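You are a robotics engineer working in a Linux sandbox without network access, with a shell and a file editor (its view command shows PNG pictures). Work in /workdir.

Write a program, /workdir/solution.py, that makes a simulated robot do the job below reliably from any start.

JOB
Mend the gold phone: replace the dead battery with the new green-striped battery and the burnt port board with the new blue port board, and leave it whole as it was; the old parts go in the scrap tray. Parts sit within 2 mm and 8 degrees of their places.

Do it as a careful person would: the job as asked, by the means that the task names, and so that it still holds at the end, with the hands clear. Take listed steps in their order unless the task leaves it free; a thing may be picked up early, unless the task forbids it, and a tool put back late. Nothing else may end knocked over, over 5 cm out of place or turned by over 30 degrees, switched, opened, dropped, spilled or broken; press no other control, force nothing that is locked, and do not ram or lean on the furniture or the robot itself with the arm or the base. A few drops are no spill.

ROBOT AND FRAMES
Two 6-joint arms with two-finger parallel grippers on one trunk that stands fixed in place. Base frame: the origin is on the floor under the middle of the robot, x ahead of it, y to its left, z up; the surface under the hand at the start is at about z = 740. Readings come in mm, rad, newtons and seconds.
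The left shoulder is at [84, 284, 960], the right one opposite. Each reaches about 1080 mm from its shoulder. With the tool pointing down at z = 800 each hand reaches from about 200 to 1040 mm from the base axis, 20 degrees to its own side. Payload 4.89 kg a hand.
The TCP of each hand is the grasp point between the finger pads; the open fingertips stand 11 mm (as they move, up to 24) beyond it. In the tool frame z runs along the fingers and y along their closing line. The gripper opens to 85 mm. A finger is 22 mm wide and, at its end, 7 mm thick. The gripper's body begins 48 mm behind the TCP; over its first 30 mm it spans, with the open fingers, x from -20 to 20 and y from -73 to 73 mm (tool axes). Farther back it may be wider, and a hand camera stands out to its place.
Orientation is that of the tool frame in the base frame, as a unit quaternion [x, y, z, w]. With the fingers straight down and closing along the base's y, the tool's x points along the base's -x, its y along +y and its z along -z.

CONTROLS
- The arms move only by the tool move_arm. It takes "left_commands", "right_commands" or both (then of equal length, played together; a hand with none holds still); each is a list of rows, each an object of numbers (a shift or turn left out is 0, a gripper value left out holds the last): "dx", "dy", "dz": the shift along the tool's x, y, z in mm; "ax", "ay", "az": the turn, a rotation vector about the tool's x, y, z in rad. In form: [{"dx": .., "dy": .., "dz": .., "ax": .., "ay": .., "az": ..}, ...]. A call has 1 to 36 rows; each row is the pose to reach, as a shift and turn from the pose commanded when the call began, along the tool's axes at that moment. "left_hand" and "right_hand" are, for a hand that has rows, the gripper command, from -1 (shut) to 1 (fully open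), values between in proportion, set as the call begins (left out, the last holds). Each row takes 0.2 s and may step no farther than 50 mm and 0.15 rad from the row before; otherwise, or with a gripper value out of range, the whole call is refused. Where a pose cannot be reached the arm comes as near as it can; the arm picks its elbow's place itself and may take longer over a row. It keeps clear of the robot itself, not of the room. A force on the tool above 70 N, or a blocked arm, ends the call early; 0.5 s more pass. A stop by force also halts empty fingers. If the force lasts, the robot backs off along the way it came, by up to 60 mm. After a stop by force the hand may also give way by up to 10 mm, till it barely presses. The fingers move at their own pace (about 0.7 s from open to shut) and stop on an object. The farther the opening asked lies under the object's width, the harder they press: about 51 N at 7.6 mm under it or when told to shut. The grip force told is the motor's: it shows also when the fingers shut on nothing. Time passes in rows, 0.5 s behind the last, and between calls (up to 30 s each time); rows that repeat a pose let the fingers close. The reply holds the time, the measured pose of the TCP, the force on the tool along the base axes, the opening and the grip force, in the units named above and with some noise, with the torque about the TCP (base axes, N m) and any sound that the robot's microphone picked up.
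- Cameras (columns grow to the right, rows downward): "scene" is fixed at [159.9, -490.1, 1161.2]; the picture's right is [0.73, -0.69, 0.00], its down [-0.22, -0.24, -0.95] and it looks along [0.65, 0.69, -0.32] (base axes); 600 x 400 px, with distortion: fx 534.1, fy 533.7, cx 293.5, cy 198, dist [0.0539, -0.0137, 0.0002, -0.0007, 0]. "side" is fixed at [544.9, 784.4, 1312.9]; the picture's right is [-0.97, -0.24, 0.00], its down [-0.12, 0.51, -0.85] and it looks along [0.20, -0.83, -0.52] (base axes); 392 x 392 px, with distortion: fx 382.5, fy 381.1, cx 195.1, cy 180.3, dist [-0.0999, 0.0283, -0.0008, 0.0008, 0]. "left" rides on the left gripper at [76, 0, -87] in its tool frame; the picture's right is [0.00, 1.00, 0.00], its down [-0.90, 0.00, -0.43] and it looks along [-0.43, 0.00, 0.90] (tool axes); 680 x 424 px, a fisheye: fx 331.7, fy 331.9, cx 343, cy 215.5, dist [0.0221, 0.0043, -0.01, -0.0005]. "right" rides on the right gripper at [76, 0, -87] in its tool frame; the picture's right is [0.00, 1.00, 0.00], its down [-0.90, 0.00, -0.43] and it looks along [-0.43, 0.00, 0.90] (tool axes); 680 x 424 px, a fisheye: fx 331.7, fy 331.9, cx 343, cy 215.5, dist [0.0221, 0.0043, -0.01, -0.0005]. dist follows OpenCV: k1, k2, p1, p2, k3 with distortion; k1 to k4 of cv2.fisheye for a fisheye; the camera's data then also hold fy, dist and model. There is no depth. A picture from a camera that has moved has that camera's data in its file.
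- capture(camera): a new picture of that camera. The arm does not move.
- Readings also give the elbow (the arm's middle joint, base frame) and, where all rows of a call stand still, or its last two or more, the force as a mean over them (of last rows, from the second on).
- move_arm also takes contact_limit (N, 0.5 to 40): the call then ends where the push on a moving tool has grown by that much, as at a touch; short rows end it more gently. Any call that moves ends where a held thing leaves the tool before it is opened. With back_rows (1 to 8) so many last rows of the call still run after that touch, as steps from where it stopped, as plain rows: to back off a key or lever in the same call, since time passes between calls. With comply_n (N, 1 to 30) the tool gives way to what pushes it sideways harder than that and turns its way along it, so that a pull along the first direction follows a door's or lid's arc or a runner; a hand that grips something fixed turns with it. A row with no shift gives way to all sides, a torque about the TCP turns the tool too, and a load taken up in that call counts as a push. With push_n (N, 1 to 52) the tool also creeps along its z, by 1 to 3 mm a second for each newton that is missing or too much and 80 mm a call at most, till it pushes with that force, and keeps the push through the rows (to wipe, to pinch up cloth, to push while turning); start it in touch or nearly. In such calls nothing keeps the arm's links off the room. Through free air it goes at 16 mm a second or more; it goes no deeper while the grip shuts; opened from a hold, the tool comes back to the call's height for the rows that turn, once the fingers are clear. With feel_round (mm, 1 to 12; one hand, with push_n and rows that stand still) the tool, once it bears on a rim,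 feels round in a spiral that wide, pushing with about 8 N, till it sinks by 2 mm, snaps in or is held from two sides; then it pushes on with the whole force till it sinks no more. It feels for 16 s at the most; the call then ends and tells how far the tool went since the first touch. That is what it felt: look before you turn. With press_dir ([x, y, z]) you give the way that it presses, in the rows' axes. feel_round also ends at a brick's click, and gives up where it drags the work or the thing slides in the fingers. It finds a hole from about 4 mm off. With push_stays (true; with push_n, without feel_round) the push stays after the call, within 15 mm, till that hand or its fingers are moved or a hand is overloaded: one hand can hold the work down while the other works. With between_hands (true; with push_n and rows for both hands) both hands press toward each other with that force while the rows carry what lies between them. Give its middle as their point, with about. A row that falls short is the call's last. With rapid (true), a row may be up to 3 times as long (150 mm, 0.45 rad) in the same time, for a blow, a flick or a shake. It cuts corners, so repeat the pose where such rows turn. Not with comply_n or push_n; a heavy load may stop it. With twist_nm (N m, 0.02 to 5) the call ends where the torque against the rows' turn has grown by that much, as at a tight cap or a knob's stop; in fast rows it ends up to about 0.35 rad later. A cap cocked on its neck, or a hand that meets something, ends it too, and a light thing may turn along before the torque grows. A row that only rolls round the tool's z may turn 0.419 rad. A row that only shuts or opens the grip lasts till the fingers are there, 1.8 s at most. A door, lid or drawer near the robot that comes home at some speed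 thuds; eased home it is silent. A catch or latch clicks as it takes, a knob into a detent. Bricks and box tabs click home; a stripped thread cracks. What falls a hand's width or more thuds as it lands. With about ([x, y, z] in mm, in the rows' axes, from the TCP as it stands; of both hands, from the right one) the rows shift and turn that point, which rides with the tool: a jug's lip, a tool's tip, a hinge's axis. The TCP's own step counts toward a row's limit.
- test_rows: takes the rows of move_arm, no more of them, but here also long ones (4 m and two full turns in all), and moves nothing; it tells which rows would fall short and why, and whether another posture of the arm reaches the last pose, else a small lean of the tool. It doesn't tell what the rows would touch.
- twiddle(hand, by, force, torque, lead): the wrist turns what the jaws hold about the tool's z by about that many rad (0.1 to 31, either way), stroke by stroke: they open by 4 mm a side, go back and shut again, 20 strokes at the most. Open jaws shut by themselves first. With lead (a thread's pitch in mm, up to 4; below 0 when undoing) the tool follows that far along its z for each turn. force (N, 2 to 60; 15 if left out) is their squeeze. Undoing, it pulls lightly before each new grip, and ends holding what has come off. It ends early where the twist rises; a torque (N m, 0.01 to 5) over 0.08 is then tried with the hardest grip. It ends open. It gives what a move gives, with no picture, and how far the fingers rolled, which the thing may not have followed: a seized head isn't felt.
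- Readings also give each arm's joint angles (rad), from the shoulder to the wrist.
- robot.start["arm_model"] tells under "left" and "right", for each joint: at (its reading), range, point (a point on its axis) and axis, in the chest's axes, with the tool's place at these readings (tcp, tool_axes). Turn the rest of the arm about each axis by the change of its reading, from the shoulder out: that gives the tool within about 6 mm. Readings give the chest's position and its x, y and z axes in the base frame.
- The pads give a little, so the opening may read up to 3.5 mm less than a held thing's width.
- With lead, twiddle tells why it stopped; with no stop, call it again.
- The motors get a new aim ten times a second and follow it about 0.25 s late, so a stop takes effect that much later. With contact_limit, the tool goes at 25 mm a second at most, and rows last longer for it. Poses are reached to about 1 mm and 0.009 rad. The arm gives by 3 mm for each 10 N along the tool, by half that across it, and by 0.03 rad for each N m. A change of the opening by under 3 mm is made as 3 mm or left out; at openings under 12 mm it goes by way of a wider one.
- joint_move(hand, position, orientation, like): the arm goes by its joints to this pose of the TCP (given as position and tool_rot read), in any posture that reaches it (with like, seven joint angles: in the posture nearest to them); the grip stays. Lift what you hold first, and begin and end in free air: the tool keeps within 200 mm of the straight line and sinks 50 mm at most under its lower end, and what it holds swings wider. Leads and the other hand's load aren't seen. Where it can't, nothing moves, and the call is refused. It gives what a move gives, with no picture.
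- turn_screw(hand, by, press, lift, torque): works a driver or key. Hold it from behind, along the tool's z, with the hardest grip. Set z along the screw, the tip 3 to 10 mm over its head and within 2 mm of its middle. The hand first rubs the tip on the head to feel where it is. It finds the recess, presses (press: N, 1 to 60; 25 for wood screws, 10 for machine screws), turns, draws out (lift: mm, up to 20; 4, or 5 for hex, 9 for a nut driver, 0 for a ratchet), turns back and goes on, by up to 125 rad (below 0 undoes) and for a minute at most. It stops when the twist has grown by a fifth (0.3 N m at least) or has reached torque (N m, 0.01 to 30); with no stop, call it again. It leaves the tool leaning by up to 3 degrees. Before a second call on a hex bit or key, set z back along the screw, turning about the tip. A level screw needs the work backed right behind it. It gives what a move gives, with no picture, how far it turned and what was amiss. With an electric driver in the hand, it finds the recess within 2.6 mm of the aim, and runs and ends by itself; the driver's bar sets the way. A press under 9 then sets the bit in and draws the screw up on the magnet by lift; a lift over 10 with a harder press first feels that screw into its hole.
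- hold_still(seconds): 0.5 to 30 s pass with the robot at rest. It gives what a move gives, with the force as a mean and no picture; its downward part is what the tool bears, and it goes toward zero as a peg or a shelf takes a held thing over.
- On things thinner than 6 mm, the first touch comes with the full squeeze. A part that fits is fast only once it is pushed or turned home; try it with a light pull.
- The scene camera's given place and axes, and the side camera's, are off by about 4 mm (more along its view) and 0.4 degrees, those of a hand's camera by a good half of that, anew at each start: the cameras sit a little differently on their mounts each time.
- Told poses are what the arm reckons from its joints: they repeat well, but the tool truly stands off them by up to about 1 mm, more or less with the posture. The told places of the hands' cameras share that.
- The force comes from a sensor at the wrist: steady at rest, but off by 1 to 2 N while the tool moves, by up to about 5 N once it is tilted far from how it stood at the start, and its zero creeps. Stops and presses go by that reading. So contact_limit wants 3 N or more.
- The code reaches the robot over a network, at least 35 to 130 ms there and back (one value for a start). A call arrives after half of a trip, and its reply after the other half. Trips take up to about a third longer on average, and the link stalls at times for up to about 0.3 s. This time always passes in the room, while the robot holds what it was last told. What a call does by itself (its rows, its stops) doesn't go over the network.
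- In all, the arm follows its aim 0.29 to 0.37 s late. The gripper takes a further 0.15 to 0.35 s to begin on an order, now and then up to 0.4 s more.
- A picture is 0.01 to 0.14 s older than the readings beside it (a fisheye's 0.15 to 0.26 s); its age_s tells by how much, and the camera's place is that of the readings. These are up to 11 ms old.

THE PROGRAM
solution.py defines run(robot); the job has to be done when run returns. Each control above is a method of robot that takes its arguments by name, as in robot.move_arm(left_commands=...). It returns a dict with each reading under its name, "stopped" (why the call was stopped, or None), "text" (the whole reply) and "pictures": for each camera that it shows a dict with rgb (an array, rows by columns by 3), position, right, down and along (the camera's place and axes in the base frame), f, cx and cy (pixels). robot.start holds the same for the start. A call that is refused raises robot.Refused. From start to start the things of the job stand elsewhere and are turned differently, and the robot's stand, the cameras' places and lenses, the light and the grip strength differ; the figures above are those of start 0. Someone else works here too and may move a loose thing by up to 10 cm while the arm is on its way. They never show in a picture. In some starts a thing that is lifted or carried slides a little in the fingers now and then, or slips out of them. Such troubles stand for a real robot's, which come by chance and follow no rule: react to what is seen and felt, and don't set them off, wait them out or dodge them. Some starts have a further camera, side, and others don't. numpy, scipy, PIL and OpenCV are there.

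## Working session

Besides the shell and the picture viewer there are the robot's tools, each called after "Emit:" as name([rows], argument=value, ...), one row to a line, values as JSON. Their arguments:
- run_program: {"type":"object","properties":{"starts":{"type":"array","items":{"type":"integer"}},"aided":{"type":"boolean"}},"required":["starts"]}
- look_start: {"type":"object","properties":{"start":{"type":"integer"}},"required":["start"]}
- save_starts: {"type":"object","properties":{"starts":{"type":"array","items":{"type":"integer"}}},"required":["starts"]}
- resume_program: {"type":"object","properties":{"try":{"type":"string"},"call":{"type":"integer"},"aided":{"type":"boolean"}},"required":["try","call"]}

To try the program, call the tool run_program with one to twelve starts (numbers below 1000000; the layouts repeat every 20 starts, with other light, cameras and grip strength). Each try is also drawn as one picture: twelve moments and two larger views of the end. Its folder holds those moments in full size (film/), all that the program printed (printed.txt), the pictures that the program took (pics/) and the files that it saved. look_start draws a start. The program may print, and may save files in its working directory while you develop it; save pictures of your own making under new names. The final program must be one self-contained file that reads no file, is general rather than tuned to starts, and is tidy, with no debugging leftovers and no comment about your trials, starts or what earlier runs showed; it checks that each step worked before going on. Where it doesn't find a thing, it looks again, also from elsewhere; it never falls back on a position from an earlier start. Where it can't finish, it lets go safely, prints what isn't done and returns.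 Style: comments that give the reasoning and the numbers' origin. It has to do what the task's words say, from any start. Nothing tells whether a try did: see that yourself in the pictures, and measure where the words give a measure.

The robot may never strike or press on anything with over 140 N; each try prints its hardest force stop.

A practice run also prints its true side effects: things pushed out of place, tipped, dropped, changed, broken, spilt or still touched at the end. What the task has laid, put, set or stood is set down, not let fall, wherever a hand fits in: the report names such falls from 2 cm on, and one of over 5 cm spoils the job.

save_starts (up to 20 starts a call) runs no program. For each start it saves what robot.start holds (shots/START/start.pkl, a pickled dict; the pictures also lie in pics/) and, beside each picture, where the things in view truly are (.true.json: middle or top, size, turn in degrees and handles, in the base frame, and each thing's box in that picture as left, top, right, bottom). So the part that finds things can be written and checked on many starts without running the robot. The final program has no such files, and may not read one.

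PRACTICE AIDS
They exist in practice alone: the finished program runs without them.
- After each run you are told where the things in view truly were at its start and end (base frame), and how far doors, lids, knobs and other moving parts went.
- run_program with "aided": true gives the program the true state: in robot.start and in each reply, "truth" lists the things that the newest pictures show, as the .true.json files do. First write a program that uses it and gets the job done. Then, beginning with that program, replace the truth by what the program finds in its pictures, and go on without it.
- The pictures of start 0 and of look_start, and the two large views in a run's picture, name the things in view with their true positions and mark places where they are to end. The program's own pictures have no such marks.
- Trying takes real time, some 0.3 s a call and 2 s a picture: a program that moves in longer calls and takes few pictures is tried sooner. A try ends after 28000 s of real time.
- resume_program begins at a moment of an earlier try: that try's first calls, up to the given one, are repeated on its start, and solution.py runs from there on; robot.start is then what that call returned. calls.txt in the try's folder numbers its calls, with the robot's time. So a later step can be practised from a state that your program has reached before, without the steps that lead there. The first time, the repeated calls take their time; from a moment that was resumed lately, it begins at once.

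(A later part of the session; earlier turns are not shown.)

```bash
cd /workdir && cat src/dev.py src/b_vision.py
```

```text
# DEV-BEGIN
import builtins
VERBOSE = False
np.set_printoptions(suppress=True, linewidth=200)
COUNT = dict(pic=0, log=None, t=0)
def note(*a):
    if COUNT['log'] is None: builtins.print(*a)
    else: builtins.print(*a, file=COUNT['log'], flush=True)
def print(*a):
    builtins.print(*a)
    if COUNT['log']: note('!!', *a)
def start_log(): COUNT['log'] = open('log.txt', 'w')
def trace(arm, reply, leg, limits):
    COUNT['t'] = reply.get('time')
    if VERBOSE or (reply['stopped'] and 'as was asked' not in reply['stopped']) or 'out of reach' in reply['text'] or 'thud' in reply['text']:
        note('    mv', reply.get('time'), np.round(leg[-1][:3, 3], 1), '->', reply[arm.side + '_position'], 'F', arm.force, 'w', arm.opening, limits, reply['stopped'] or '', [l for l in reply['text'].splitlines() if l.startswith('heard')])
def log_picture(job):
    COUNT['pic'] += 1
    note('PIC', COUNT['pic'], job.arm.opening, np.round(job.arm.pose[:3, 3], 1), COUNT['t'])
def log_fit(tag, part, a, b, share):
    d = inverse(a) @ b
    note('   FIT', tag, '|', part.name, '|', np.round(d[:3, 3], 2), round(yaw_of(d), 2), round(share, 2), '| at', [round(float(v), 2) for v in (*a[:3, 3], yaw_of(a))])
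# DEV-END


# ---------------------------------------------------------------- seeing

def told_pose(picture):
    axes = np.column_stack([picture[key] for key in ('right', 'down', 'along')])
    return pose_of(Rotation.from_matrix(axes).as_matrix(), picture['position'])


def hand_eye(tools, cameras):
    """From pairs of told poses at several yaws: the camera's in the tool frame, and the tools' bias.

    The arm's readings and the camera's places may be reckoned from origins a millimetre or two
    apart. Only turning the hand tells that from an offset of the camera on the hand.
    """
    rows = np.vstack([np.hstack([camera[:3, :3], np.eye(3, 2)]) for camera in cameras])
    gaps = np.concatenate([(tool - camera)[:3, 3] for tool, camera in zip(tools, cameras)])
    x = np.linalg.lstsq(rows, gaps, rcond=None)[0]
    turns = Rotation.from_matrix([(inverse(camera) @ tool)[:3, :3] for tool, camera in zip(tools, cameras)])
    return inverse(pose_of(turns.mean().as_matrix(), x[:3])), np.array([*x[3:], 0.0])


class View:
    """A hand camera's picture with the fingers blanked out (NaN).

    `eye` is the camera's told pose in the tool frame, `mount` its true pose in its told frame.
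    """

    def __init__(self, picture, eye, mount, opening):
        self.picture = picture
        self.told = told_pose(picture)
        self.camera = self.told @ mount
        self.tool = self.told @ inverse(eye)
        self.rgb = np.array(picture['rgb'], np.float32)
        tip = fingertips(opening)
        # A finger as (half width, distance from its pad's face, z): pad, knuckle and outer link.
        finger = [(11, 1.5, tip), (11, 7, tip), (11, 1.5, tip - 37), (14, 16, tip - 20),
                  (20, 1.5, -48), (20, 36, tip - 42), (20, 50, -60)]
        for side in (-1, 1):
            corners = [(x, side * (opening / 2 + y), z) for half, y, z in finger for x in (-half, half)]
            outline = cv2.convexHull(np.int32(np.round(self.pixels(apply(self.tool, corners)).clip(-2e3, 2e3))))
            cv2.fillConvexPoly(self.rgb, outline, (np.nan,) * 3)

    def pixels(self, points, camera=None):
        """Where points of the base frame show, by OpenCV's fisheye model."""
        lens = self.picture
        x, y, z = np.moveaxis(apply(inverse(self.camera if camera is None else camera), points), -1, 0)
        off_axis = np.hypot(x, y) + 1e-9
        angle = np.arctan2(off_axis, z)
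        scale = angle * np.polyval([*lens['dist'][::-1], 1.0], angle ** 2) / off_axis
        scale[angle > 1.1] = 1e3    # beyond the lens's round field: send it off the picture
        return np.stack([lens['cx'] + lens['f'] * scale * x, lens['cy'] + lens['fy'] * scale * y], -1)

    def colours(self, grid):
        """The colours at a 2-D grid of points; NaN where they are out of view."""
        where = np.clip(self.pixels(grid), -1e4, 1e4).astype(np.float32)
        return cv2.remap(self.rgb, where[..., 0], where[..., 1], cv2.INTER_CUBIC, borderValue=(np.nan,) * 3)

    def plan(self, frame, half_x, half_y, cell):
        """The plane z = 0 of the frame as a map: rows run along its x, columns along its y."""
        return self.colours(apply(frame, grid_of(half_x, half_y, cell)))


def grid_of(half_x, half_y, cell):
    x, y = (cell * np.arange(-round(half / cell), round(half / cell) + 1) for half in (half_x, half_y))
    return np.stack([*np.meshgrid(x, y, indexing='ij'), np.zeros((len(x), len(y)))], -1)


Patch = namedtuple('Patch', 'x0 x1 y0 y1 colour z corner', defaults=(0.0, 0.0))


def border_of(patch):
    """Points on a patch's border, each with its outward normal."""
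    x0, x1, y0, y1, _, z, corner = patch
    centres = np.array([(x1 - corner, y0 + corner, z), (x1 - corner, y1 - corner, z),
                        (x0 + corner, y1 - corner, z), (x0 + corner, y0 + corner, z)], float)
    margin = 0.0 if corner else 0.9    # blur rounds a sharp corner over about 2 pixels
    for side, (a, b) in enumerate(zip(centres, np.roll(centres, -1, axis=0))):
        length = np.linalg.norm(b - a)
        places = []
        if length > 2 * margin:
            count = int(np.clip(length / 1.2, 3, 30))
            places += [(a + (b - a) * way / length, 0) for way in np.linspace(margin, length - margin, count)]
        if corner:
            places += [(b, angle) for angle in (15, 45, 75)]
        for centre, angle in places:
            normal = level(0, 0, 0, 90 * side + angle)[:3, 0]
            yield centre + corner * normal, normal


class Looks:
    """A thing seen from above, as coloured rectangles with rounded corners, later ones on top.

    `solids` have side walls and make the outline; `prints` lie flat on them and have sharp
    borders; `stains` (text, speckles) only tint the template.
    """

    def __init__(self, solids, prints=(), stains=()):
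        solids, prints, stains = ([Patch(*patch) for patch in kind] for kind in (solids, prints, stains))
        self.patches = solids + prints + stains
        self.half = np.abs([patch[:4] for patch in solids]).reshape(-1, 2, 2).max(axis=(0, 2))
        self.radius = float(np.hypot(*self.half))
        edges = [(*edge, patch in solids, patch) for patch in solids + prints for edge in border_of(patch)]
        points, normals, solid = (np.array([edge[i] for edge in edges]) for i in range(3))
        inside, outside = self.paint(points - 0.2 * normals), self.paint(points + 0.2 * normals)
        shows = np.isnan(outside[:, 0]) | (np.abs(outside - inside).sum(axis=1) > 40)
        self.points, self.normals, self.solid = points[shows], normals[shows], solid[shows]
        self.step = (outside - inside)[shows]    # NaN on the outline: any ground may lie there
        self.owner = [self.patches.index(e[3]) for e, k in zip(edges, shows) if k]  # DEV

    def paint(self, points, ground=np.nan):
        colours = np.empty(points.shape, np.float32)
        colours[...] = ground
        x, y = points[..., 0], points[..., 1]
        for x0, x1, y0, y1, colour, _, corner in self.patches:
            beyond = np.hypot(x - np.clip(x, x0 + corner, x1 - corner), y - np.clip(y, y0 + corner, y1 - corner))
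            colours[beyond <= corner] = colour
        return colours


def find_edges(view, looks, pose, reach):
    """Seek each edge of the model along its normal: (indices, offsets in mm, weights, how many were sought)."""
    points, normals = apply(pose, looks.points), looks.normals @ pose[:3, :3].T
    sight = view.camera[:3, 3] - points
    # A wall that faces the camera shows as a second edge; up to a slope of 0.08 it is too thin to matter.
    use = np.flatnonzero(~looks.solid | ((sight * normals).sum(axis=1) < 0.08 * sight @ pose[:3, 2]))
    points, normals = points[use], normals[use]
    tick = 0.1
    offsets = tick * np.arange(-round(reach / tick) - 10, round(reach / tick) + 11)
    lines = points[:, None] + offsets[None, :, None] * normals[:, None]
    along = np.cross(normals, pose[:3, 2])[:, None]
    profile = np.mean([view.colours(lines + side * along) for side in (-0.4, 0.0, 0.4)], axis=0)
    seen = np.isfinite(profile).all(axis=(1, 2))
    if not seen.any():
        return use[seen], np.zeros(0), np.zeros(0), len(use)
    sought, use, profile = max(seen.sum(), len(use) / 2), use[seen], profile[seen]
    # The slope is smoothed over 0.3 mm, about one pixel at the working distance.
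    slope = np.gradient(cv2.GaussianBlur(profile, (19, 1), 0.3 / tick), tick, axis=1)[:, 10:-10]
    step = looks.step[use]
    known = ~np.isnan(step[:, 0])
    strength = np.linalg.norm(slope, axis=2)
    way = step[known] / np.linalg.norm(step[known], axis=1, keepdims=True)
    strength[known] = np.einsum('ijk,ik->ij', slope[known], way)
    offsets = offsets[10:-10]
    peaks = np.zeros_like(strength)
    middle = strength[:, 1:-1]
    peaks[:, 1:-1] = middle * ((middle > strength[:, :-2]) & (middle >= strength[:, 2:]))
    best = np.argmax(peaks * np.exp(-0.5 * (offsets / reach) ** 2), axis=1)
    rows = np.arange(len(use))
    height = peaks[rows, best]
    # Grain alone makes slopes of about 10 grey levels a mm.
    found = height > 14
    rows, best, height = rows[found], best[found], height[found]
    left, right = strength[rows, best - 1], strength[rows, best + 1]
    fine = 0.5 * tick * (left - right) / (left + right - 2 * height)
    return use[found], offsets[best] + fine, np.minimum(height / 60, 1.0), sought


# The ways in which a fit may move a model: along its x, y and z, and about them.
FLAT, LEVEL, FREE = (1, 1, 0, 0, 0, 1), (1, 1, 1, 0, 0, 1), (1, 1, 1, 1, 1, 1)


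def fit(views, looks, pose, reaches=(1.6, 1.0, 0.7), free=FLAT):
    """Move the model onto the edges in the views: (pose, share of the edges that agree)."""
    # The small diagonal keeps a direction that no edge shows where it was.
    damping = np.diag((0.05, 0.05, 0.002, 0.01, 0.01, 0.05))
    for reach in reaches:
        edges = [find_edges(view, looks, pose, reach) for view in views]
        index, offset, weight, sought = (np.hstack(each) for each in zip(*edges))
        cameras = np.repeat([view.camera[:3, 3] for view in views], [len(each[0]) for each in edges], axis=0)
        point, normal = looks.points[index], looks.normals[index]
        # An edge that rises seems to shift away from the camera.
        sight = point - apply(inverse(pose), cameras)
        pull = normal - np.outer((sight * normal).sum(axis=1) / sight[:, 2], (0, 0, 1))
        lever = free * np.hstack([pull, np.cross(point, pull) / looks.radius])
        change = np.zeros(6)
        for _ in range(8):
            miss = offset - lever @ change
            trust = weight / (1 + (miss / (0.25 * reach)) ** 2) ** 2
            change = np.linalg.solve(lever.T * trust @ lever + damping, lever.T * trust @ offset)
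        pose = pose @ pose_of(Rotation.from_rotvec(change[3:] / looks.radius).as_matrix(), change[:3])
    return pose, np.sum(np.abs(offset - lever @ change) < 0.4) / max(sought.sum(), 1)


def likeness(plan, templates):
    """The best normalised correlation with any of the templates (zero mean, one size) at each place."""
    rows, columns = templates[0].shape[:2]
    mean, square = (box(plan, -1, (columns, rows), anchor=(0, 0))[:1 - rows, :1 - columns]
                    for box in (cv2.boxFilter, cv2.sqrBoxFilter))
    spread = rows * columns * np.maximum(square - mean ** 2, 0.0).sum(axis=2)
    scores = []
    for template in templates:
        energy = np.sum(template ** 2)
        # Light and shade explain a contrast of 0.5 to 1.5 times the model's; beyond that the score falls.
        gain = np.clip(np.sqrt(spread / energy), 0.5, 1.5)
        scores.append(2 * cv2.matchTemplate(plan, template, cv2.TM_CCORR) / (gain * energy + spread / gain))
    return np.max(scores, axis=0)


def seek(view, looks, guess, reach, turn):
    """Match the model within reach mm and turn degrees of the guess: the likeliest poses, best first."""
    pixel = (view.camera[2, 3] - guess[2, 3]) / view.picture['f']
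    cell = max(pixel, min(looks.radius / 20, reach / 100))
    margin = 2.0 + 2 * cell
    half = reach + looks.radius + margin
    plan = view.plan(guess, half, half, cell)
    seen = np.isfinite(plan).all(axis=2)
    if not seen.any():
        return []
    plan[~seen] = usual = np.median(plan[seen], axis=0)
    plan = cv2.GaussianBlur(plan, (0, 0), 0.7)
    middle = (len(plan) - 1) / 2
    # The thing may lie on the mat, which fills most of any view, or on something grey or dark.
    grid = grid_of(*(looks.half + margin), cell)
    templates = [cv2.GaussianBlur(looks.paint(grid, ground), (0, 0), 0.9) for ground in (usual, GREY, BLACK)]
    templates = [template - template.mean(axis=(0, 1)) for template in templates]
    # From one angle to the next, the thing's ends move by 3 cells.
    steps = int(np.ceil(np.radians(turn) * looks.radius / (3 * cell)))
    hits = []
    for yaw in np.linspace(-turn, turn, 2 * steps + 1):
        turned = cv2.warpAffine(plan, cv2.getRotationMatrix2D((middle, middle), yaw, 1.0), seen.shape,
                                flags=cv2.INTER_LINEAR | cv2.WARP_INVERSE_MAP)
        score = likeness(turned, templates)
        x, y = (cell * (np.arange(count) - (count - 1) / 2) for count in score.shape)
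        score[np.hypot(x[:, None], y) > reach] = -1.0
        for _ in range(3):
            row, column = np.unravel_index(np.argmax(score), score.shape)
            hits.append((score[row, column], guess @ level(0, 0, 0, yaw) @ level(x[row], y[column], 0)))
            cv2.circle(score, (int(column), int(row)), int(looks.radius / cell), -1.0, cv2.FILLED)
    best = []
    for score, pose in sorted(hits, key=lambda hit: -hit[0]):
        if score > 0.15 and len(best) < 12 and not any(alike(pose, other, looks.half.min(), 30) for other in best):
            best.append(pose)
    return best


def resemblance(view, looks, pose):
    """How well what shows at this pose agrees with the model, up to 1: (in colour, in pattern)."""
    cell = max(0.4, looks.radius / 60)
    grid = grid_of(*looks.half, cell)
    plan, model = view.colours(apply(pose, grid)), looks.paint(grid)
    inside = cv2.erode(np.uint8(np.isfinite(model[..., 0])), np.ones((5, 5), np.uint8), borderValue=0) > 0
    use = inside & np.isfinite(plan[..., 0])
    if use.sum() <= 0.4 * inside.sum():
        return 0.0, 0.0
    plain = not np.ptp(model[inside], axis=0).any()    # then it is known by its hue, however it is shaded
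    plan, model = plan[use], cv2.GaussianBlur(np.nan_to_num(model), (0, 0), 0.7)[use]
    # The model is dimmed or brightened as a whole; 15 % of error in a pixel is still a fair match.
    gain = plan.sum(axis=1, keepdims=True) / model.sum(axis=1, keepdims=True)
    gain = np.clip(gain if plain else np.median(gain), 0.45, 1.5)
    error = np.linalg.norm(plan - gain * model, axis=1) / np.linalg.norm(plan + gain * model + 20, axis=1)
    # The pattern is what is left when light that changes evenly across the thing is taken out.
    x, y, _ = grid[use].T
    light = np.column_stack([np.ones_like(x), x, y, x * x, y * y])
    seen, meant = (each - light @ np.linalg.lstsq(light, each, rcond=None)[0] for each in (plan, model))
    pattern = np.sum(seen * meant) / (np.linalg.norm(seen) * np.linalg.norm(meant) + 1e-9)
    return np.mean(np.exp(-(error / 0.15) ** 2)), 0.5 if plain else pattern


Match = namedtuple('Match', 'score share side pose')


def confirm(views, side, rough, free):
    """Fit the model from a rough pose: a list of the one match if colours and pattern bear it out."""
    pose, share = fit(views, side.looks, rough, (3.0, 1.6, 1.0, 0.7), free)
    colour, pattern = resemblance(views[0], side.looks, pose)
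    if share > .45 and pattern > .2 and len(views) == 1: note('   cand', round(share, 2), round(colour, 2), round(pattern, 2), np.round(pose[:3, 3], 1), round(yaw_of(pose), 1), side.whole.sides.index(side))  # DEV
    return [Match(share + colour + pattern, share, side, pose)] * bool(share > 0.2 and colour > 0.4 and pattern > 0.3)


def level_matches(view, sides, guesses, reach, turn):
    """Where any of these sides of a part shows near the guesses, lying about level; the best first."""
    matches = [match for side in sides for guess in guesses
               for rough in (guess, *seek(view, side.looks, guess, reach, turn))
               for match in confirm([view], side, rough, LEVEL)]
    # Of two ways round that look alike, the one nearer the guess is to win.
    matches.sort(key=lambda match: 0.15 * abs(yaw_of(inverse(guesses[0]) @ match.pose)) / 180 - match.score)
    return [match for i, match in enumerate(matches)
            if not any(other.side is match.side and alike(other.pose, match.pose, 5, 20) for other in matches[:i])]


def tilted_matches(views, match, heights):
    """The match, found in the first view, at whatever height and tilt all the views agree."""
    camera = views[0].camera[:3, 3]
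    ray = match.pose[:3, 3] - camera
    tilts = [Rotation.from_rotvec((x, y, 0)).as_matrix() for x in (0, -0.4, 0.4) for y in (0, -0.4, 0.4)]
    roughs = [pose_of(match.pose[:3, :3] @ tilt, camera + ray * (z - camera[2]) / ray[2])
              for z in heights for tilt in tilts]
    fits = sorted((fit(views, match.side.looks, rough, (3.0, 1.6), FREE) for rough in roughs), key=lambda each: -each[1])
    return [found for pose, _ in fits[:5] for found in confirm(views, match.side, pose, FREE)]


def edge_pixels(view, looks, pose):
    """The model's edges as found in the picture: (model points, pixels, unit normals there, weights)."""
    pose = fit([view], looks, pose)[0]
    index, offset, weight, _ = find_edges(view, looks, pose, 0.7)
    points, normals = looks.points[index], looks.normals[index]
    found = points + offset[:, None] * normals
    pixels = view.pixels(apply(pose, found))
    along = view.pixels(apply(pose, found + 0.1 * np.cross(normals, (0, 0, 1)))) - pixels
    across = along[:, ::-1] * (-1, 1) / np.linalg.norm(along, axis=1, keepdims=True)
    return points, pixels, across, weight / (1 + (offset / 0.25) ** 2)


def calibrate(views, looks, poses, height):
    """The camera's mount and the thing's pose that explain all views at once.

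    `poses` are the thing's poses as each view has them with the told mount, which is some
    millimetres off. The views differ in place, yaw and pitch, so that this error shows
    differently in each; the thing's height is known by touch.
    """
    start = at_height(poses[0], height)

    def model(x):
        return pose_of(Rotation.from_rotvec(x[3:6]).as_matrix(), x[:3]), start @ level(x[6], x[7], 0.0, x[8])

    def misses(x, edges):
        mount, pose = model(x)
        # The mount's stated scatter is about 3 mm and 0.005 rad. The edges of one view share
        # the error of the arm's pose, so each counts as good to 3 pixels only.
        terms = [x[:3] / 3, x[3:6] / 0.005]
        for view, (points, pixels, across, weight) in zip(views, edges):
            miss = view.pixels(apply(pose, points), view.told @ mount) - pixels
            terms.append(weight * (miss * across).sum(axis=1) / 3)
        return np.concatenate(terms)

    x = np.zeros(9)
    x[:3] = (inverse(views[0].told) @ views[0].camera)[:3, 3]
    for _ in range(3):
        edges = [edge_pixels(view, looks, pose) for view, pose in zip(views, poses)]
        x = least_squares(misses, x, x_scale='jac', args=(edges,)).x
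        mount, pose = model(x)
        for view in views:
            view.camera = view.told @ mount
        poses = [pose] * len(views)
    note('calibrate', np.round(x * (1, 1, 1, 100, 100, 100, 1, 1, 1), 2), 3 * np.median(np.abs(misses(x, edges))))  # DEV
    return mount, pose, np.median([fit([view], looks, pose, (0.7,), free=0)[1] for view in views])
```

```bash
cd /workdir && cat src/c_parts.py
```

```text
# ---------------------------------------------------------------- the phone's parts

BENCH = 740.0           # told; the touch on the phone corrects it
CRUISE = BENCH + 66     # TCP height at which fingertips and a held part clear jig and tray by 10 mm
FARTHEST = 800.0        # the leaflet stands behind the work, so looks are taken from no farther out

GOLD, BLACK, DARK, GREY = (195, 155, 85), (35, 35, 38), (62, 62, 62), (120, 120, 115)
WHITE, STEEL, ORANGE = (215, 218, 212), (165, 165, 155), (210, 145, 65)
GREEN, BLUE, BROWN, RED = (75, 155, 88), (55, 125, 160), (85, 72, 52), (150, 40, 38)


class Part:
    """A part of this phone model. Its frame is the middle of its top, x toward the camera end.

    seat: its frame in that of the shell. thickness: how high it lies on a flat surface.
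    pinch: (x, y, depth under its top) of the fingertips. width, gap: between the jaws, and
    how much wider they may stand in the phone. turn, lean: the hand's yaw and pitch against it.
    rides: how far over its seat it lies on its clips before it is pressed; 0 if it has none.
    """

    def __init__(self, name, looks, seat=(0, 0, 0), thickness=0.0, pinch=(0, 0, 0), width=0.0, gap=0.0,
                 turn=0.0, lean=0.0, rides=0.0):
        self.name, self.looks, self.seat, self.thickness = name, looks, level(*seat), thickness
        self.depth, self.width, self.opening, self.turn, self.rides = pinch[2], width, width + gap, turn, rides
        self.along = np.array((0, 1, 0, 0, 0, 0) if turn else (1, 0, 0, 0, 0, 0))    # the way that the pads run
        self.pinch, self.lean = pinch, lean
        self.whole, self.sides, self.holds = self, [self], [self]
        self.least_share = 0.55    # of its edges that have to show for it to count as found

    def may_lie(self, height, solids, prints=()):
        """Add a way in which it may lie after a fall, on its back or on an edge, and look from above then."""
        looks = Looks(solids, prints)
        # It is pinched by its ends, near the long side that comes up when it is rolled over.
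        turn, width = -90 * (looks.half[0] > looks.half[1]), 2 * looks.half.max()
        pinch = level(0, 0, 0, turn)[:2, 0] * max(looks.half.min() - 3, 0)
        side = Part(self.name, looks, thickness=height, pinch=(*pinch, min(height - 0.3, 6)), width=width,
                    gap=min(85 - width, 10), turn=turn)
        side.whole, side.least_share = self, 0.72    # plainer than a face, it is more easily mistaken
        self.sides.append(side)

    def may_be_held(self, *holds):
        """Add other grips, each (x, y, width, turn), for when it has fallen somewhere awkward."""
        for x, y, width, turn in holds:
            hold = Part(self.name, self.looks, thickness=self.thickness, pinch=(x, y, self.depth), width=width,
                        gap=min(85 - width, 7), turn=turn)
            hold.whole = self
            self.holds.append(hold)

    def grip(self, lean, about_face=False):
        """The tool's pose in its frame. A leaning hand pinches with the lower corners of its 22 mm pads."""
        axes = hand_axes(self.turn + 180 * about_face, lean)
        corner = (11 * np.sign(lean), 0, fingertips(self.width))
        return pose_of(axes, np.multiply(self.pinch, (1, 1, -1)) - axes @ corner)

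    def corners(self, pose):
        """The heights of the corners of its underside in this pose."""
        x, y = self.looks.half
        return apply(pose, [(i * x, j * y, -self.thickness) for i in (-1, 1) for j in (-1, 1)])[:, 2]

    def lowest(self, pose):
        return self.corners(pose).min()


def battery(name, body, stripe, prints, stains):
    text = [(18, 22, -20, 3, GREY), (10, 14, -20, 3, GREY), (-14.5, -9, -19, 1, GREY)]
    looks = Looks([(-30, 30, -24, 24, body)], [(-29.7, -20, -23.7, 23.7, stripe), *prints],
                  [(30, 33, -15, -7, ORANGE), *text, *stains])
    return Part(name, looks, (-6, 0, -3.8), 4.7, (2, 0, 3.7), 48, 6)


def board(name, plate, socket, stains):
    # Low brackets on the plate hold the motor and the ribbon's plug.
    brackets = [(x, x + 4, y, y + 0.8) for x in (-8.2, 4.2) for y in (-19, -7.4)]
    brackets += [(x, x + 0.8, y, y + 4.1) for x in (-8.3, 7.5) for y in (-19, -10.7)]
    brackets += [(1.1, 9.5, y, y + 0.8) for y in (3.7, 19.4)]
    brackets += [(x, x + 0.8, y, y + 3.7) for x in (1.1, 8.7) for y in (3.7, 16.5)]
    looks = Looks([(-9.5, 9.5, -23, 23, plate, -3.7, 2.5), *((*each, BLACK, -2.5) for each in brackets), *socket],
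                  [], stains)
    # The plate is too thin to pinch, so the board is taken by its socket.
    return Part(name, looks, (-48.8, 0, -3.4), 4.9, (-5.2, -5, 3.7), 8.8, 5.2, turn=-90, lean=-10)


SHELL = Part('gold back shell', Looks([(-63, 63, -29, 29, GOLD, 0, 7)], [(44.5, 59, 9, 24, BLACK, 0, 2)]),
             (0, 0, 0), 8.15, (0, 0, 6.5), 58, 10, rides=1.3)
SPEAKER = Part('loudspeaker', Looks([(-8.5, 8.5, -23, 23, DARK, 0, 2.5)],
                                    [(-5, 5, 3.3, 19.3, STEEL, 0, 3.5), (-3.6, 3.6, 4.7, 17.9, DARK, 0, 2.2)],
                                    [(-1, 1.6, -19, -1, GREY)]),
               (-49, 0, -1.15), 5.3, (0, 0, 4.3), 46, 8, rides=1.3)
GUARD = Part('board guard', Looks([(-13.3, 0.3, -24, 24, DARK), (-13.3, 13.3, -24, 10.5, DARK)],
                                  [(0.7, 9.7, -20.3, -10.8, WHITE), (9, 10.2, -5.8, 7.2, GOLD),
                                   (1.5, 10.2, -5.8, -4.6, GOLD), (1.5, 2.7, -5.8, 5.4, GOLD),
                                   (-3.2, 2.7, 4.2, 5.4, GOLD)],
                                  [(2.2, 8.2, -18.8, -12.3, GREY)]),
             (45, 0, -1.15), 5.3, (3.5, 0, 4.3), 48, 8, rides=1.3)
RETAINER = Part('steel retainer', Looks([(-4, 4, -22.5, 22.5, STEEL)],
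                                        [(-3, -1, 19.5, 21.5, DARK, 0, 1), (-3, -1, -21.5, -19.5, DARK, 0, 1)]),
                (31.2, 1.4, -2.3), 4.4, (7.5, 0, 3.3), 45, 8, rides=1.3)
RIBBON = Part('ribbon bridge', Looks([(33.5, 40.5, -7, 7, DARK, -0.5), (-40.5, -33.5, -7, 7, DARK, -0.5),
                                      (-36.3, 36.3, -6.1, 6.1, ORANGE)], [],
                                     [(23.5, 26.5, -3, 3, WHITE), (26.5, 29.5, -1.6, 1.6, WHITE)]),
              (-6.3, 12, -3.0), 3.7, (0, -2.5, 3.7), 81, 4, turn=-90, lean=-15, rides=1.3)
MOTOR = Part('buzzer motor', Looks([(-7, 7, -5, 5, WHITE)], [(-2.9, 2.9, -2.9, 2.9, DARK)]),
             (-48.8, -12.8, -3.2), 3.8, (0, -3.5, 3.1), 14, 5, turn=-90)
OLD_BATTERY = battery('dead battery', DARK, GREY, [(-16.6, -8, -20.7, 2.7, WHITE)], [(-2, 6, -12, -4, RED)])
NEW_BATTERY = battery('green-striped battery', WHITE, GREEN, [], [])
OLD_BOARD = board('burnt port board', BROWN, [], [(-9.5, 4, -11, 11, BLACK, -3.7, 5), (-9.5, -1, -4.4, 4.4, BROWN)])
NEW_BOARD = board('blue port board', BLUE, [(-9.5, -0.9, -4.3, 4.3, WHITE)], [])
TRAY = Part('scrap tray', Looks([(-54.5, 54.5, -74.5, 74.5, RED, 0, 12)]), thickness=25.0)

SHELL.may_be_held((-35, 0, 58, 0), (35, 0, 58, 0), (-55, 0, 58, 0), (55, 0, 58, 0))
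SPEAKER.may_be_held((0, 0, 17, -90), (0, 22, 17, -90), (0, -22, 17, -90), (-10, 0, 46, 0), (10, 0, 46, 0))
GUARD.may_be_held((0, -7, 26.6, -90), (-6.5, 24, 13.6, -90), (0, -24, 26.6, -90), (-14, 0, 48, 0))
RETAINER.may_be_held((0, 0, 8, -90), (0, 22, 8, -90), (0, -22, 8, -90), (-7.5, 0, 45, 0))
RIBBON.may_be_held((-44.5, 0, 14, 0), (44.5, 0, 14, 0), (0, 10, 81, -90), (0, -10, 81, -90))    # only by its plugs
MOTOR.may_be_held((0, 0, 10, 0), (0, 9, 14, -90), (-10, 0, 10, 0), (10, 0, 10, 0), (0, -9, 14, -90))
for each in (OLD_BATTERY, NEW_BATTERY):
    each.may_be_held((0, 6, 60, -90), (-22, 0, 48, 0), (22, 0, 48, 0), (0, 24, 60, -90), (0, -27, 60, -90))
for each in (OLD_BOARD, NEW_BOARD):
    each.may_be_held((-5.2, 8, 8.8, -90), (-13, 0, 8.6, 0), (-5.2, -10, 8.8, -90))

# On their backs.
SPEAKER.may_lie(5.3, [(-8.5, 8.5, -23, 23, DARK, 0, 2.5)])
GUARD.may_lie(5.3, [(-0.3, 13.3, -24, 24, DARK), (-13.3, 13.3, -24, 10.5, DARK)])
RETAINER.may_lie(4.4, [(-4, 4, -22.5, 22.5, STEEL)], [(-0.8, 3.7, -16.5, -8.5, DARK, -1.5)])
RIBBON.may_lie(3.7, [(-34, 34, -6.1, 6.1, ORANGE, -3.2), (33.5, 40.5, -7, 7, DARK), (-40.5, -33.5, -7, 7, DARK)])
MOTOR.may_lie(3.8, [(-7, 7, -5, 5, WHITE)])
OLD_BOARD.may_lie(2.7, [(-9.5, 9.5, -23, 23, BROWN, 0, 2.5)])
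NEW_BOARD.may_lie(4.0, [(-9.5, 9.5, -23, 23, BLUE, 0, 2.5)])
# On an edge, the face toward the side that rolling brings up.
RETAINER.may_lie(8, [(1.4, 2.2, -22.5, 22.5, STEEL), (-2.2, 2.2, 19.5, 22.5, STEEL), (-2.2, 2.2, -22.5, -19.5, STEEL)])
RIBBON.may_lie(14, [(-35, 35, -2.4, -1, ORANGE, -1), (33.5, 40.5, -1.8, 1.9, DARK), (-40.5, -33.5, -1.8, 1.9, DARK)])
MOTOR.may_lie(10, [(-7, 7, -1.9, 1.9, STEEL)])

BUILT_IN = (SHELL, SPEAKER, GUARD, RETAINER, RIBBON, OLD_BATTERY, MOTOR, OLD_BOARD)
REPLACES = {NEW_BATTERY: OLD_BATTERY, NEW_BOARD: OLD_BOARD}
```

```bash
cd /workdir && sed -n 1,330p src/d_job.py
```

```text
# ---------------------------------------------------------------- the job

# Where the camera looks down from when it searches: (x, y, the hand's yaw). Each covers about
# 300 mm around it; the yaws differ so that the fingers hide different things.
LOOKOUTS = ((700, 130, 0), (700, 30, 90), (540, 300, 0), (540, -20, 0), (760, 400, 90))
# The views of the phone that calibrate the camera: (back, aside, the hand's yaw and pitch).
SURVEY = ((0, 0, 90, -20), (0, 0, 0, -20), (10, -80, 0, -20), (10, 80, 0, -20), (60, 0, 0, 0),
          (0, 60, -90, 0), (0, 0, -90, -20))


class Repair:
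    """The left arm does the work; only it reaches the phone, the spares and the tray alike."""

    def __init__(self, robot):
        self.robot = robot
        Arm(robot, 'right').move(pose_of(hand_axes(0), (500, -500, 1050)))    # out of the way
        self.arm = Arm(robot, 'left')
        self.eye = inverse(self.arm.pose) @ told_pose(robot.capture(camera='left')['pictures']['left'])
        self.mount = np.eye(4)
        self.bench = BENCH
        self.phone = None       # the frame of the closed shell
        self.places = {}        # where each thing was last seen, or let go
        self.seats = {}         # each part's pose in the whole phone
        self.laid = {}          # where each part was laid on the mat
        self.spot = None        # bare mat that has room for the part in work
        self.part = None        # what the hand holds
        self.held = None        # its pose in the tool frame
        self.fumbles = 0        # grips tried in vain since the last that took

    # ------------------------------------------------------------ moving

    def move(self, *goals, **how):
        """Move; True if a touch ended it. Any other stop is a mishap."""
        stop = self.arm.move(*goals, **how)
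        if self.part and (self.arm.opening < self.part.width - 4 or 'left the tool' in (stop or '')):
            raise Mishap(f'the {self.part_with().name} slipped out of the fingers')
        if stop and stop != TOUCH:
            raise Mishap(f'the arm was stopped: {stop}')
        return bool(stop)

    def part_with(self):
        """Note that the held part has left the hand; it will lie flat under where it was."""
        part, self.part = self.part, None
        pose = self.arm.pose @ self.held
        self.places[part.whole] = level(*pose[:2, 3], part.lowest(pose) + part.thickness, yaw_of(pose))
        return part

    def within_reach(self, pose):
        excess, outward = self.arm.overreach(pose)
        return shifted(pose, *(-max(excess, 0.0) * outward))

    def cruising(self, pose):
        """The pose at a height from which the hand may go anywhere."""
        if not self.part:
            return at_height(pose, max(pose[2, 3], CRUISE))
        # The phone is the highest thing around; the load's lowest corner passes 5 mm over it.
        return shifted(pose, dz=self.phone[2, 3] + 5 - self.part.lowest(pose @ self.held))

    def travel(self, goal, opening=None):
        """Up, across and down. Loads go no higher than they must, in case they slip."""
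        here = self.arm.aim
        up, over = self.cruising(here), self.cruising(goal)
        # Over the work, the wrist's roll has its stop at a yaw of about 150 degrees: go round the other way.
        yaws = [wrap(yaw_of(pose) + 30) - 30 for pose in (up, over)]
        leans = [level(0, 0, 0, -yaw) @ pose for yaw, pose in zip(yaws, (up, over))]
        rows = np.ceil(max(np.linalg.norm(over[:3, 3] - up[:3, 3]) / 38, abs(yaws[1] - yaws[0]) / 7))
        across = []
        for share in np.arange(1, rows) / max(rows, 1):
            axes = (level(0, 0, 0, np.interp(share, (0, 1), yaws)) @ between(*leans, share))[:3, :3]
            across.append(self.within_reach(pose_of(axes, between(up, over, share)[:3, 3])))
        # A corner is given twice, or the arm would cut it.
        self.move(up, up, *across, over, over, goal, step=48, rest=2, opening=opening)

    def lift(self, by):
        self.move(shifted(self.arm.aim, dz=by), rest=1)

    def lower(self, goal, beyond):
        """Come down till something touches or the hand is `beyond` mm under the goal: its height over it.

        The first stages each take out most of the error that friction leaves in the arm's pose.
        """
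        for above in (7.0, 5.0, 3.5):
            if self.arm.z > goal[2, 3] + above - 1:
                if self.move(shifted(goal, dz=above), step=4, heed=0.7, contact_limit=5):
                    self.lift(2)
                    break
        self.move(shifted(goal, dz=-beyond), step=0.5, heed=0.0, contact_limit=3)
        note('   lower', np.round(self.arm.pose[:3, 3] - goal[:3, 3], 2), np.round(np.degrees(turn_of(self.arm.pose @ inverse(goal))), 2), self.arm.force)  # DEV
        return self.arm.z - goal[2, 3]

    def feel(self, part, pose):
        """Touch the middle of the part with shut fingertips, and stay there: its pose at that height."""
        goal = pose @ pose_of(hand_axes(part.turn), (0, 0, fingertips(0)))
        if apart(self.arm.aim, goal) > 3 or self.arm.opening > 3:
            self.travel(at_height(goal, CRUISE), opening=0)
        return shifted(pose, dz=self.lower(goal, pose[2, 3] - self.bench + 4))

    # ------------------------------------------------------------ looking

    def look(self):
        picture = self.robot.capture(camera='left')['pictures']['left']
        log_picture(self)  # DEV
        return View(picture, self.eye, self.mount, self.arm.opening)

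    def look_down(self, x, y, height, yaw, pitch=-20.0):
        """A picture from over (x, y). The camera looks 25 degrees ahead of the fingers, so they lean back."""
        # At a yaw of 90 that lean brings the wrist toward its shoulder, for things far to the right.
        for axes in (hand_axes(np.clip(wrap(yaw), -125, 100), pitch), hand_axes(90, pitch)):
            goal = pose_of(axes, (min(x, FARTHEST), y, BENCH + height) - axes @ self.eye[:3, 3])
            if self.arm.overreach(goal)[0] < 0:
                break
        self.travel(self.within_reach(goal), opening=85)
        return self.look()

    def look_closely(self, part, guess, all_round):
        """The best match of the part at the guess, or None.

        One view from above does for a part that lies level; its height and tilt take two more.
        """
        yaw = yaw_of(guess) + part.turn
        views = [self.look_down(*guess[:2, 3], 340 if part is TRAY else 165, yaw)]
        matches = level_matches(views[0], part.sides, [guess], 10, 20)
        if matches and (all_round or matches[0].share < matches[0].side.least_share):
            # The camera steps toward the fingers' side, so that they hide no more of the part.
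            stand = level(*matches[0].pose[:3, 3], yaw_of(views[0].tool))
            views += [self.look_down(*apply(stand, (45, aside, 0))[:2], 165, yaw) for aside in (-55, 55)]
            # Nothing that it can lie on is higher than the phone.
            matches = [found for match in matches[:3] for found in tilted_matches(
                views, match, self.bench + match.side.thickness + np.arange(0, 36, 5))]
            matches.sort(key=lambda match: -match.score)
            for m in matches[:3]: note('   tilted', round(m.score, 2), round(m.share, 2), part.sides.index(m.side), np.round(m.pose[:3, 3], 1), np.round(np.degrees(turn_of(m.pose)), 1), 'tilt', round(tilt_of(m.pose), 1))  # DEV
            if matches: note('POSE', part.name, '|', part.sides.index(matches[0].side), '|', matches[0].pose.tolist())  # DEV
        return next((match for match in matches if match.share >= match.side.least_share), None)

    def clues(self, part):
        """Where the part may be: where it was last, then wherever its like shows around there or from afar."""
        last = self.places.get(part)
        if last is not None:
            yield last
            # It may have been moved by 10 cm, or have fallen on the mat, on a rest or on the jig.
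            view = self.look_down(*last[:2, 3], 340 if part is TRAY else 230, yaw_of(last) + part.turn)
            for side in part.sides:
                guesses = [at_height(last, self.bench + side.thickness + raised) for raised in (0, 12, 24)]
                yield from (match.pose for match in level_matches(view, [side], guesses, 120, 180)[:2])
        for x, y, yaw in LOOKOUTS:
            view = self.look_down(x, y, 340, yaw)
            middle = level(x, y, self.bench + part.thickness + 10, 0 if last is None else yaw_of(last))
            for match in level_matches(view, [part], [middle], 280, 180)[:3]:
                if match.pose[0, 3] < FARTHEST + 130:
                    yield match.pose

    def find(self, part, all_round=False):
        """Which side of the part is up, and its pose."""
        note('find', part.name)  # DEV
        for guess in self.clues(part):
            match = self.look_closely(part, guess, all_round)
            if match:
                self.places[part] = levelled(match.pose)
                if match.side is not part: note('   SIDE', part.sides.index(match.side), np.round(match.pose[:3, 3], 1), round(yaw_of(match.pose)))  # DEV
                return match.side, match.pose
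        raise Trouble(f'the {part.name} is nowhere to be seen')

    def survey(self, shell, again):
        """Find the phone, feel its height, calibrate the hand's camera on it, and find the other things."""
        self.mount = np.eye(4)
        _, seen = self.find(shell)
        rough = self.feel(shell, seen)
        # What the phone's height by sight is off by, the camera's is: that gives the first guess.
        self.mount = shifted(self.mount, dz=seen[2, 3] - rough[2, 3])
        views, poses, tools = [], [], []
        for back, aside, yaw, pitch in SURVEY:
            view = self.look_down(*apply(rough, (-back, aside, 0))[:2], 160, yaw_of(rough) + yaw, pitch)
            matches = level_matches(view, [shell], [rough], 12, 6)
            if matches and matches[0].share > 0.35:
                views.append(view)
                poses.append(matches[0].pose)
                tools.append(self.arm.pose)
        if len(views) < len(SURVEY) - 1:
            raise Mishap('the phone could not be measured')
        self.eye, bias = hand_eye(tools, [view.told for view in views])
        self.arm.rebase(bias)
        note('eye', np.round(self.eye[:3, 3], 2), np.round(bias, 2))  # DEV
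        self.mount, self.phone, share = calibrate(views, shell.looks, poses, rough[2, 3])
        note('calshare', share)  # DEV
        if share < 0.72:
            raise Mishap('the views of the phone do not agree')
        self.bench = rough[2, 3] - 31.3    # jig and phone stand that high
        note('STATE', self.mount.tolist(), self.phone.tolist(), self.eye.tolist())  # DEV
        self.places = {part: self.phone @ part.seat for part in BUILT_IN}
        for thing in (NEW_BATTERY, NEW_BOARD, TRAY):
            self.find(thing)

    def free_spot(self, part, to_roll=False):
        """A place for the part on bare mat, between the robot and the jig, with room for the fingers.

        To be rolled it lies well clear of the jig, with the jaws' line toward the robot; from there
        the wrist can bring it home whichever way round it comes up.
        """
        area = at_height(self.phone @ level(-200, 150, 0), self.bench)
        cell, half = 3.0, (105, 240)
        view = self.look_down(*apply(area, (20, 0, 0))[:2], 300, yaw_of(area))
        plan = np.nan_to_num(view.plan(area, *half, cell))
        # The mat is told by its hue, which the arm's shadow leaves alone; scratches are filtered out.
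        hue = cv2.medianBlur(plan / (plan.sum(axis=2, keepdims=True) + 1), 3)
        bare = np.uint8(np.abs(hue - np.median(hue, axis=(0, 1))).sum(axis=2) < 0.08)
        turn = 90 - part.turn if to_roll else 0
        size = part.looks.half[::-1] if turn == 90 else part.looks.half
        size = size * (1, 1 + to_roll)
        footprint = np.ones(2 * np.int32((size + 15) / cell) + 1, np.uint8)
        room = cell * cv2.distanceTransform(cv2.erode(bare, footprint, borderValue=0), cv2.DIST_L2, 5)
        if not room.any():
            raise Trouble(f'there is no room on the mat for the {part.name}')
        spots = apply(area, grid_of(*half, cell))
        way = np.linalg.norm(spots - apply(self.phone, (-220, 280, 0) if to_roll else (0, 0, 0)), axis=2)
        best = np.argmax(np.where(room > 0, np.minimum(room, 25) - 0.05 * way, -np.inf))
        return level(*spots.reshape(-1, 3)[best], yaw_of(area) + turn)

    # ------------------------------------------------------------ handling

    def measure(self, part):
        """Find the part: how to hold it, and its pose, good enough to grip it."""
        side, pose = self.find(part)
        seat, laid = self.phone @ part.seat, self.laid.pop(part, None)
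        if part not in self.seats and apart(pose, seat) < 2.5:
            # Built in, it lies where the shell's pose says, and that is known better than one look tells.
            self.seats[part] = self.feel(part, seat)
            return part, self.seats[part]
        if laid is not None and apart(pose, laid) < 25:
            return side, at_height(levelled(pose), self.bench + side.thickness)
        side, pose = self.find(part, all_round=True)
        # Three views tell the height of a corner to about a millimetre.
        if np.ptp(side.corners(pose)) < 2.5:
            pose = levelled(pose)
            if side.lowest(pose) < self.bench + 1.5:
                pose = at_height(pose, self.bench + side.thickness)
        if np.linalg.norm((pose - seat)[:3, 3]) < 2.5:
            return side, pose
        # What is in the fingers' way is found out by touch: each fumble leads on to the next grip.
        # First come those with the jaws' line nearest to level (in steps of 10 degrees).
        holds = sorted(side.holds, key=lambda hold: abs((pose @ hold.grip(0))[2, 1]) // 0.17)
        self.fumbles += 1
        return holds[(self.fumbles - 1) % len(holds)], pose

    def take(self, part, lean=None):
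        """Grip the part, note how it sits in the hand and lift it: the pose in which it lay."""
        part, pose = self.measure(part)
        past_stop = abs(wrap(yaw_of(pose) + part.turn - 155)) < 40
        grip = part.grip(part.lean if lean is None else lean, about_face=past_stop)
        note('hold', part.pinch, part.turn, 'tilt', round(tilt_of(pose), 1))  # DEV
        note('felt', part.name, np.round(pose[:3, 3], 2), 'over table seat', round(pose[2, 3] - (self.phone @ part.seat)[2, 3], 2), 'over bench', round(pose[2, 3] - self.bench, 2))  # DEV
        self.travel(shifted(pose @ grip, dz=part.depth + 6), opening=part.opening)
        if pose is not self.seats.get(part):
            seen, share = fit([self.look()], part.looks, pose)
            log_fit('hover', part, pose, seen, share)  # DEV
            if share < 0.35:
                raise Mishap(f'the {part.name} is not where it was a moment ago')
            pose = seen
        # The motor's brackets leave little of it free, so there the fingertips bear down on them.
        cramped = part is MOTOR and np.linalg.norm((pose - self.phone @ part.seat)[:3, 3]) < 2.5
        if part.depth - self.lower(pose @ grip, 2.0 if cramped else 0.5) < 2.3:
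            raise Mishap(f'something keeps the fingers from the {part.name}')
        if cramped:
            self.move(shifted(self.arm.aim, dz=-3), heed=0.0)
        self.arm.set_opening(0)
        note('   width', self.arm.opening)  # DEV
        if abs(self.arm.opening - part.width) > 2.5:
            self.arm.set_opening(part.opening)
            raise Mishap(f'the fingers missed the {part.name}')
        view = self.look()
        # The jaws centre and square the part; only its place along the pads is left to be seen.
        squared = view.tool @ inverse(grip)
        squared = squared @ level(*(np.add(part.along[:3], (0, 0, 1)) * (inverse(squared) @ pose)[:3, 3]))
        seen, share = fit([view], part.looks, squared, free=part.along)
        log_fit('gripped', part, squared, seen, share)  # DEV
        self.part, self.held, self.fumbles = part, inverse(view.tool) @ seen, 0
        note('   held', np.round((self.held @ grip)[:3, 3], 2))  # DEV
        # Clips let go at up to 40 N, by when the arm has given 14 mm and more.
        self.arm.sounds.clear()
        slack = self.arm.force[2]
        self.move(shifted(self.arm.aim, dz=10), step=2, heed=0.0)
        for _ in range(3):
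            if self.arm.force[2] < slack - 6 - 8 * cramped:
                self.move(shifted(self.arm.aim, dz=5), step=2, heed=0.0)
        note('   pulled', self.arm.sounds, self.arm.force, np.round(self.arm.pose[:3, 3] - view.tool[:3, 3], 1))  # DEV
        return pose

    def release(self):
        self.arm.set_opening(self.part_with().opening)
        self.lift(12)

    def set_down(self, spot, roll=0):
        """Put the held part on the surface at the spot, by touch; `roll` turns it about the jaws' line."""
        rolled = hand_axes(self.part.turn, roll) @ hand_axes(self.part.turn).T
        pose = spot @ pose_of(rolled, (0, 0, self.part.thickness))
        excess, outward = self.arm.overreach(pose @ inverse(self.held))
        if excess > 0:
            # The hand leans out to get there; the part then touches with one edge first.
            lean = Rotation.from_rotvec(min(excess / 220, 0.6) * np.array([outward[1], -outward[0], 0]))
            pose = pose_of(lean.as_matrix() @ pose[:3, :3], pose[:3, 3])
        goal = shifted(pose, dz=spot[2, 3] - self.part.lowest(pose)) @ inverse(self.held)
        self.travel(self.cruising(goal))
        # Pushed by its edge, a leaning part would be prised out before the touch is felt.
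        if self.lower(goal, 1 if excess > 0 else 6) > 8 + roll / 10:
            raise Mishap(f'something is in the way under the {self.part.name}')
        self.release()

    def lay_aside(self, roll=0):
        side = self.part
        # Gripped about face, the part cannot be turned all the way back.
        if abs(yaw_of(self.spot @ inverse(self.held))) > 150:
            self.spot = self.spot @ level(0, 0, 0, 45)
        self.set_down(self.spot, roll)
        self.laid[side.whole] = self.places[side.whole] = shifted(self.spot, dz=side.thickness)

    def turn_up(self, part):
        """If the part has fallen on its back or an edge, roll it over till its face shows."""
        for roll in (0, 110, 110, 110, 110):
            side, _ = self.find(part)
            if side is part:
                return
            if not roll:
                self.spot = self.free_spot(side, to_roll=True)
            # Its knuckles let the hand lean 65 degrees one way, its camera 45 the other.
            self.take(part, lean=-65 if roll else None)
            self.lay_aside(roll)
        raise Mishap(f'the {part.name} will not lie face up')

    def in_tray(self, part):
```

```bash
cd /workdir && sed -n 330,700p src/d_job.py
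```

```text
    def in_tray(self, part):
        _, tray = self.find(TRAY)
        try:
            self.find(part)
        except Trouble as trouble:
            # Leaning on the tray's wall it is not recognised; then the place where it left the hand counts.
            print(trouble)
        inside = inverse(tray) @ self.places[part]
        note('   in tray', np.round(inside[:3, 3], 1))  # DEV
        return bool(np.all(np.abs(inside[:2, 3]) < TRAY.looks.half - 10))

    def insert(self, seat):
        """Lower the held part into its seat and let go."""
        part = self.part
        goal = seat @ inverse(self.held)
        self.travel(self.cruising(goal))
        view = self.look()
        expected = view.tool @ self.held
        seen, share = fit([view], part.looks, expected, free=part.along)
        log_fit('carried', part, expected, seen, share)  # DEV
        if share < 0.2 or apart(seen, expected) > 0.7:
            raise Mishap(f'the {part.name} has slid in the fingers')
        self.arm.sounds.clear()
        height = self.lower(goal, 2)
        if height > part.rides + 0.6:
            # The seat's rim catches a part from about 1 mm off: circle on it with a light load (3 N).
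            middle = at_height(goal, self.arm.aim[2, 3] - 1.5)
            circle = [shifted(middle, *level(0, 0, 0, angle)[:2, 0] * min(1.3, angle / 270))
                      for angle in range(0, 721, 30)]
            self.move(*circle, middle, heed=0.0)
            self.lift(2)
            height = self.lower(goal, 2)
        if height > part.rides + 3:
            raise Mishap(f'the {part.name} does not drop into its seat')
        self.release()

    def press_home(self, part, seat):
        """See that the part lies in its seat; press harder and harder till its clips snap, if it has any."""
        side, pose = self.find(part)
        log_fit('placed', part, seat, pose, 1)  # DEV
        if side is not part or not alike(pose, seat, 1.5, 4):
            raise Mishap(f'the {part.name} lies askew')
        height = self.feel(part, seat)[2, 3] - seat[2, 3]
        note('   proud', part.name, round(height, 2), self.arm.sounds)  # DEV
        if part.rides and height < part.rides + 0.8:
            touch, slack = self.arm.aim, self.arm.force[2]
            # The arm is a spring of about 2 N a mm, and push fits take up to 45 N.
            for depth in range(6, 34, 3):
                if self.arm.heard('snap') or self.arm.force[2] - slack > 52:
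                    break
                self.move(shifted(touch, dz=-depth), step=1.5, heed=0.0)
                note('   press', np.round(self.arm.z - fingertips(0) - seat[2, 3], 2), self.arm.force, self.arm.sounds)  # DEV
            self.move(shifted(touch, dz=5), step=6)
            height = self.feel(part, seat)[2, 3] - seat[2, 3]
            note('   proud', part.name, round(height, 2), self.arm.sounds)  # DEV
        self.lift(12)
        # Home, the part lies as low as it did before the repair; a touch tells that to 0.3 mm.
        if height > 0.6:
            raise Mishap(f'the {part.name} stands {height:.1f} mm proud')
        if part.rides and not self.arm.heard('snap'):
            raise Mishap(f'the {part.name} has not snapped in')

    def let_go(self):
        """Back off, and lay whatever the hand holds on the mat."""
        try:
            self.lift(10)
            if self.part:
                self.lay_aside()
        except Mishap as mishap:
            print(mishap)
            if self.part:
                self.release()

    # ------------------------------------------------------------ the steps

    def persist(self, step, part):
        """Do the step; after a mishap, look where the part is now and begin anew."""
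        note('=====', step.__name__, part.name)  # DEV
        for attempt in range(12):
            try:
                return step(part, again=attempt > 0)
            except Mishap as mishap:
                print(f'{mishap}; trying again')
                self.let_go()
        raise Trouble(f'the {part.name} keeps giving trouble')

    def take_off(self, part, again):
        self.spot = self.free_spot(part)
        self.take(part)
        self.lay_aside()

    def throw_out(self, part, again):
        if part in self.seats and self.in_tray(part):
            return
        self.spot = self.free_spot(part)
        _, tray = self.find(TRAY)
        if abs(yaw_of(tray)) > 90:
            tray = tray @ level(0, 0, 0, 180)
        self.take(part)
        # The tray's floor is 4 mm thick. The jaws open along its length, where the parts lie side by side.
        aside = min(46, 55 - self.part.opening / 2) if part is OLD_BOARD else -14
        spot = at_height(tray, self.bench + 4) @ level(-5, aside, 0, -self.part.turn)
        self.set_down(spot @ level(0, 0, 0, 180 * (abs(yaw_of(spot @ inverse(self.held))) > 90)))
        if not self.in_tray(part):
            raise Mishap(f'the {part.name} is not in the tray')

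    def put_in(self, part, again):
        seat = self.seats[part] = self.seats[REPLACES.get(part, part)]
        if again:
            self.turn_up(part)
            if part not in self.laid:
                # Where the mishap left it, it may lie tilted: it is to be gripped from the flat mat.
                self.take_off(part, again)
        self.spot = self.free_spot(part)
        pose = self.take(part)
        if self.part is not part or tilt_of(pose) > 0.1:
            raise Mishap(f'the {part.name} was not lying flat and face up')
        self.insert(seat)
        self.press_home(part, seat)


def run(robot):
    start_log()  # DEV
    job = Repair(robot)
    steps = [('find', job.survey, SHELL)]
    steps += [('take off', job.take_off, part) for part in (SHELL, SPEAKER, GUARD, RETAINER, RIBBON)]
    steps += [('scrap', job.throw_out, OLD_BATTERY), ('take off', job.take_off, MOTOR),
              ('scrap', job.throw_out, OLD_BOARD)]
    steps += [('fit', job.put_in, part)
              for part in (NEW_BOARD, MOTOR, NEW_BATTERY, RIBBON, RETAINER, GUARD, SPEAKER, SHELL)]
    steps += [('check on', job.throw_out, part) for part in (OLD_BATTERY, OLD_BOARD)]
    try:
        while steps:
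            job.persist(*steps[0][1:])
            del steps[0]
        print('The phone is mended.')
    except (Trouble, robot.Refused) as trouble:
        job.let_go()
        print(f'Giving up: {trouble}. Not done:', ', '.join(f'{verb} the {part.name}' for verb, _, part in steps))
    job.arm.move(at_height(job.arm.aim, max(job.arm.z, BENCH + 250)), opening=85)
```

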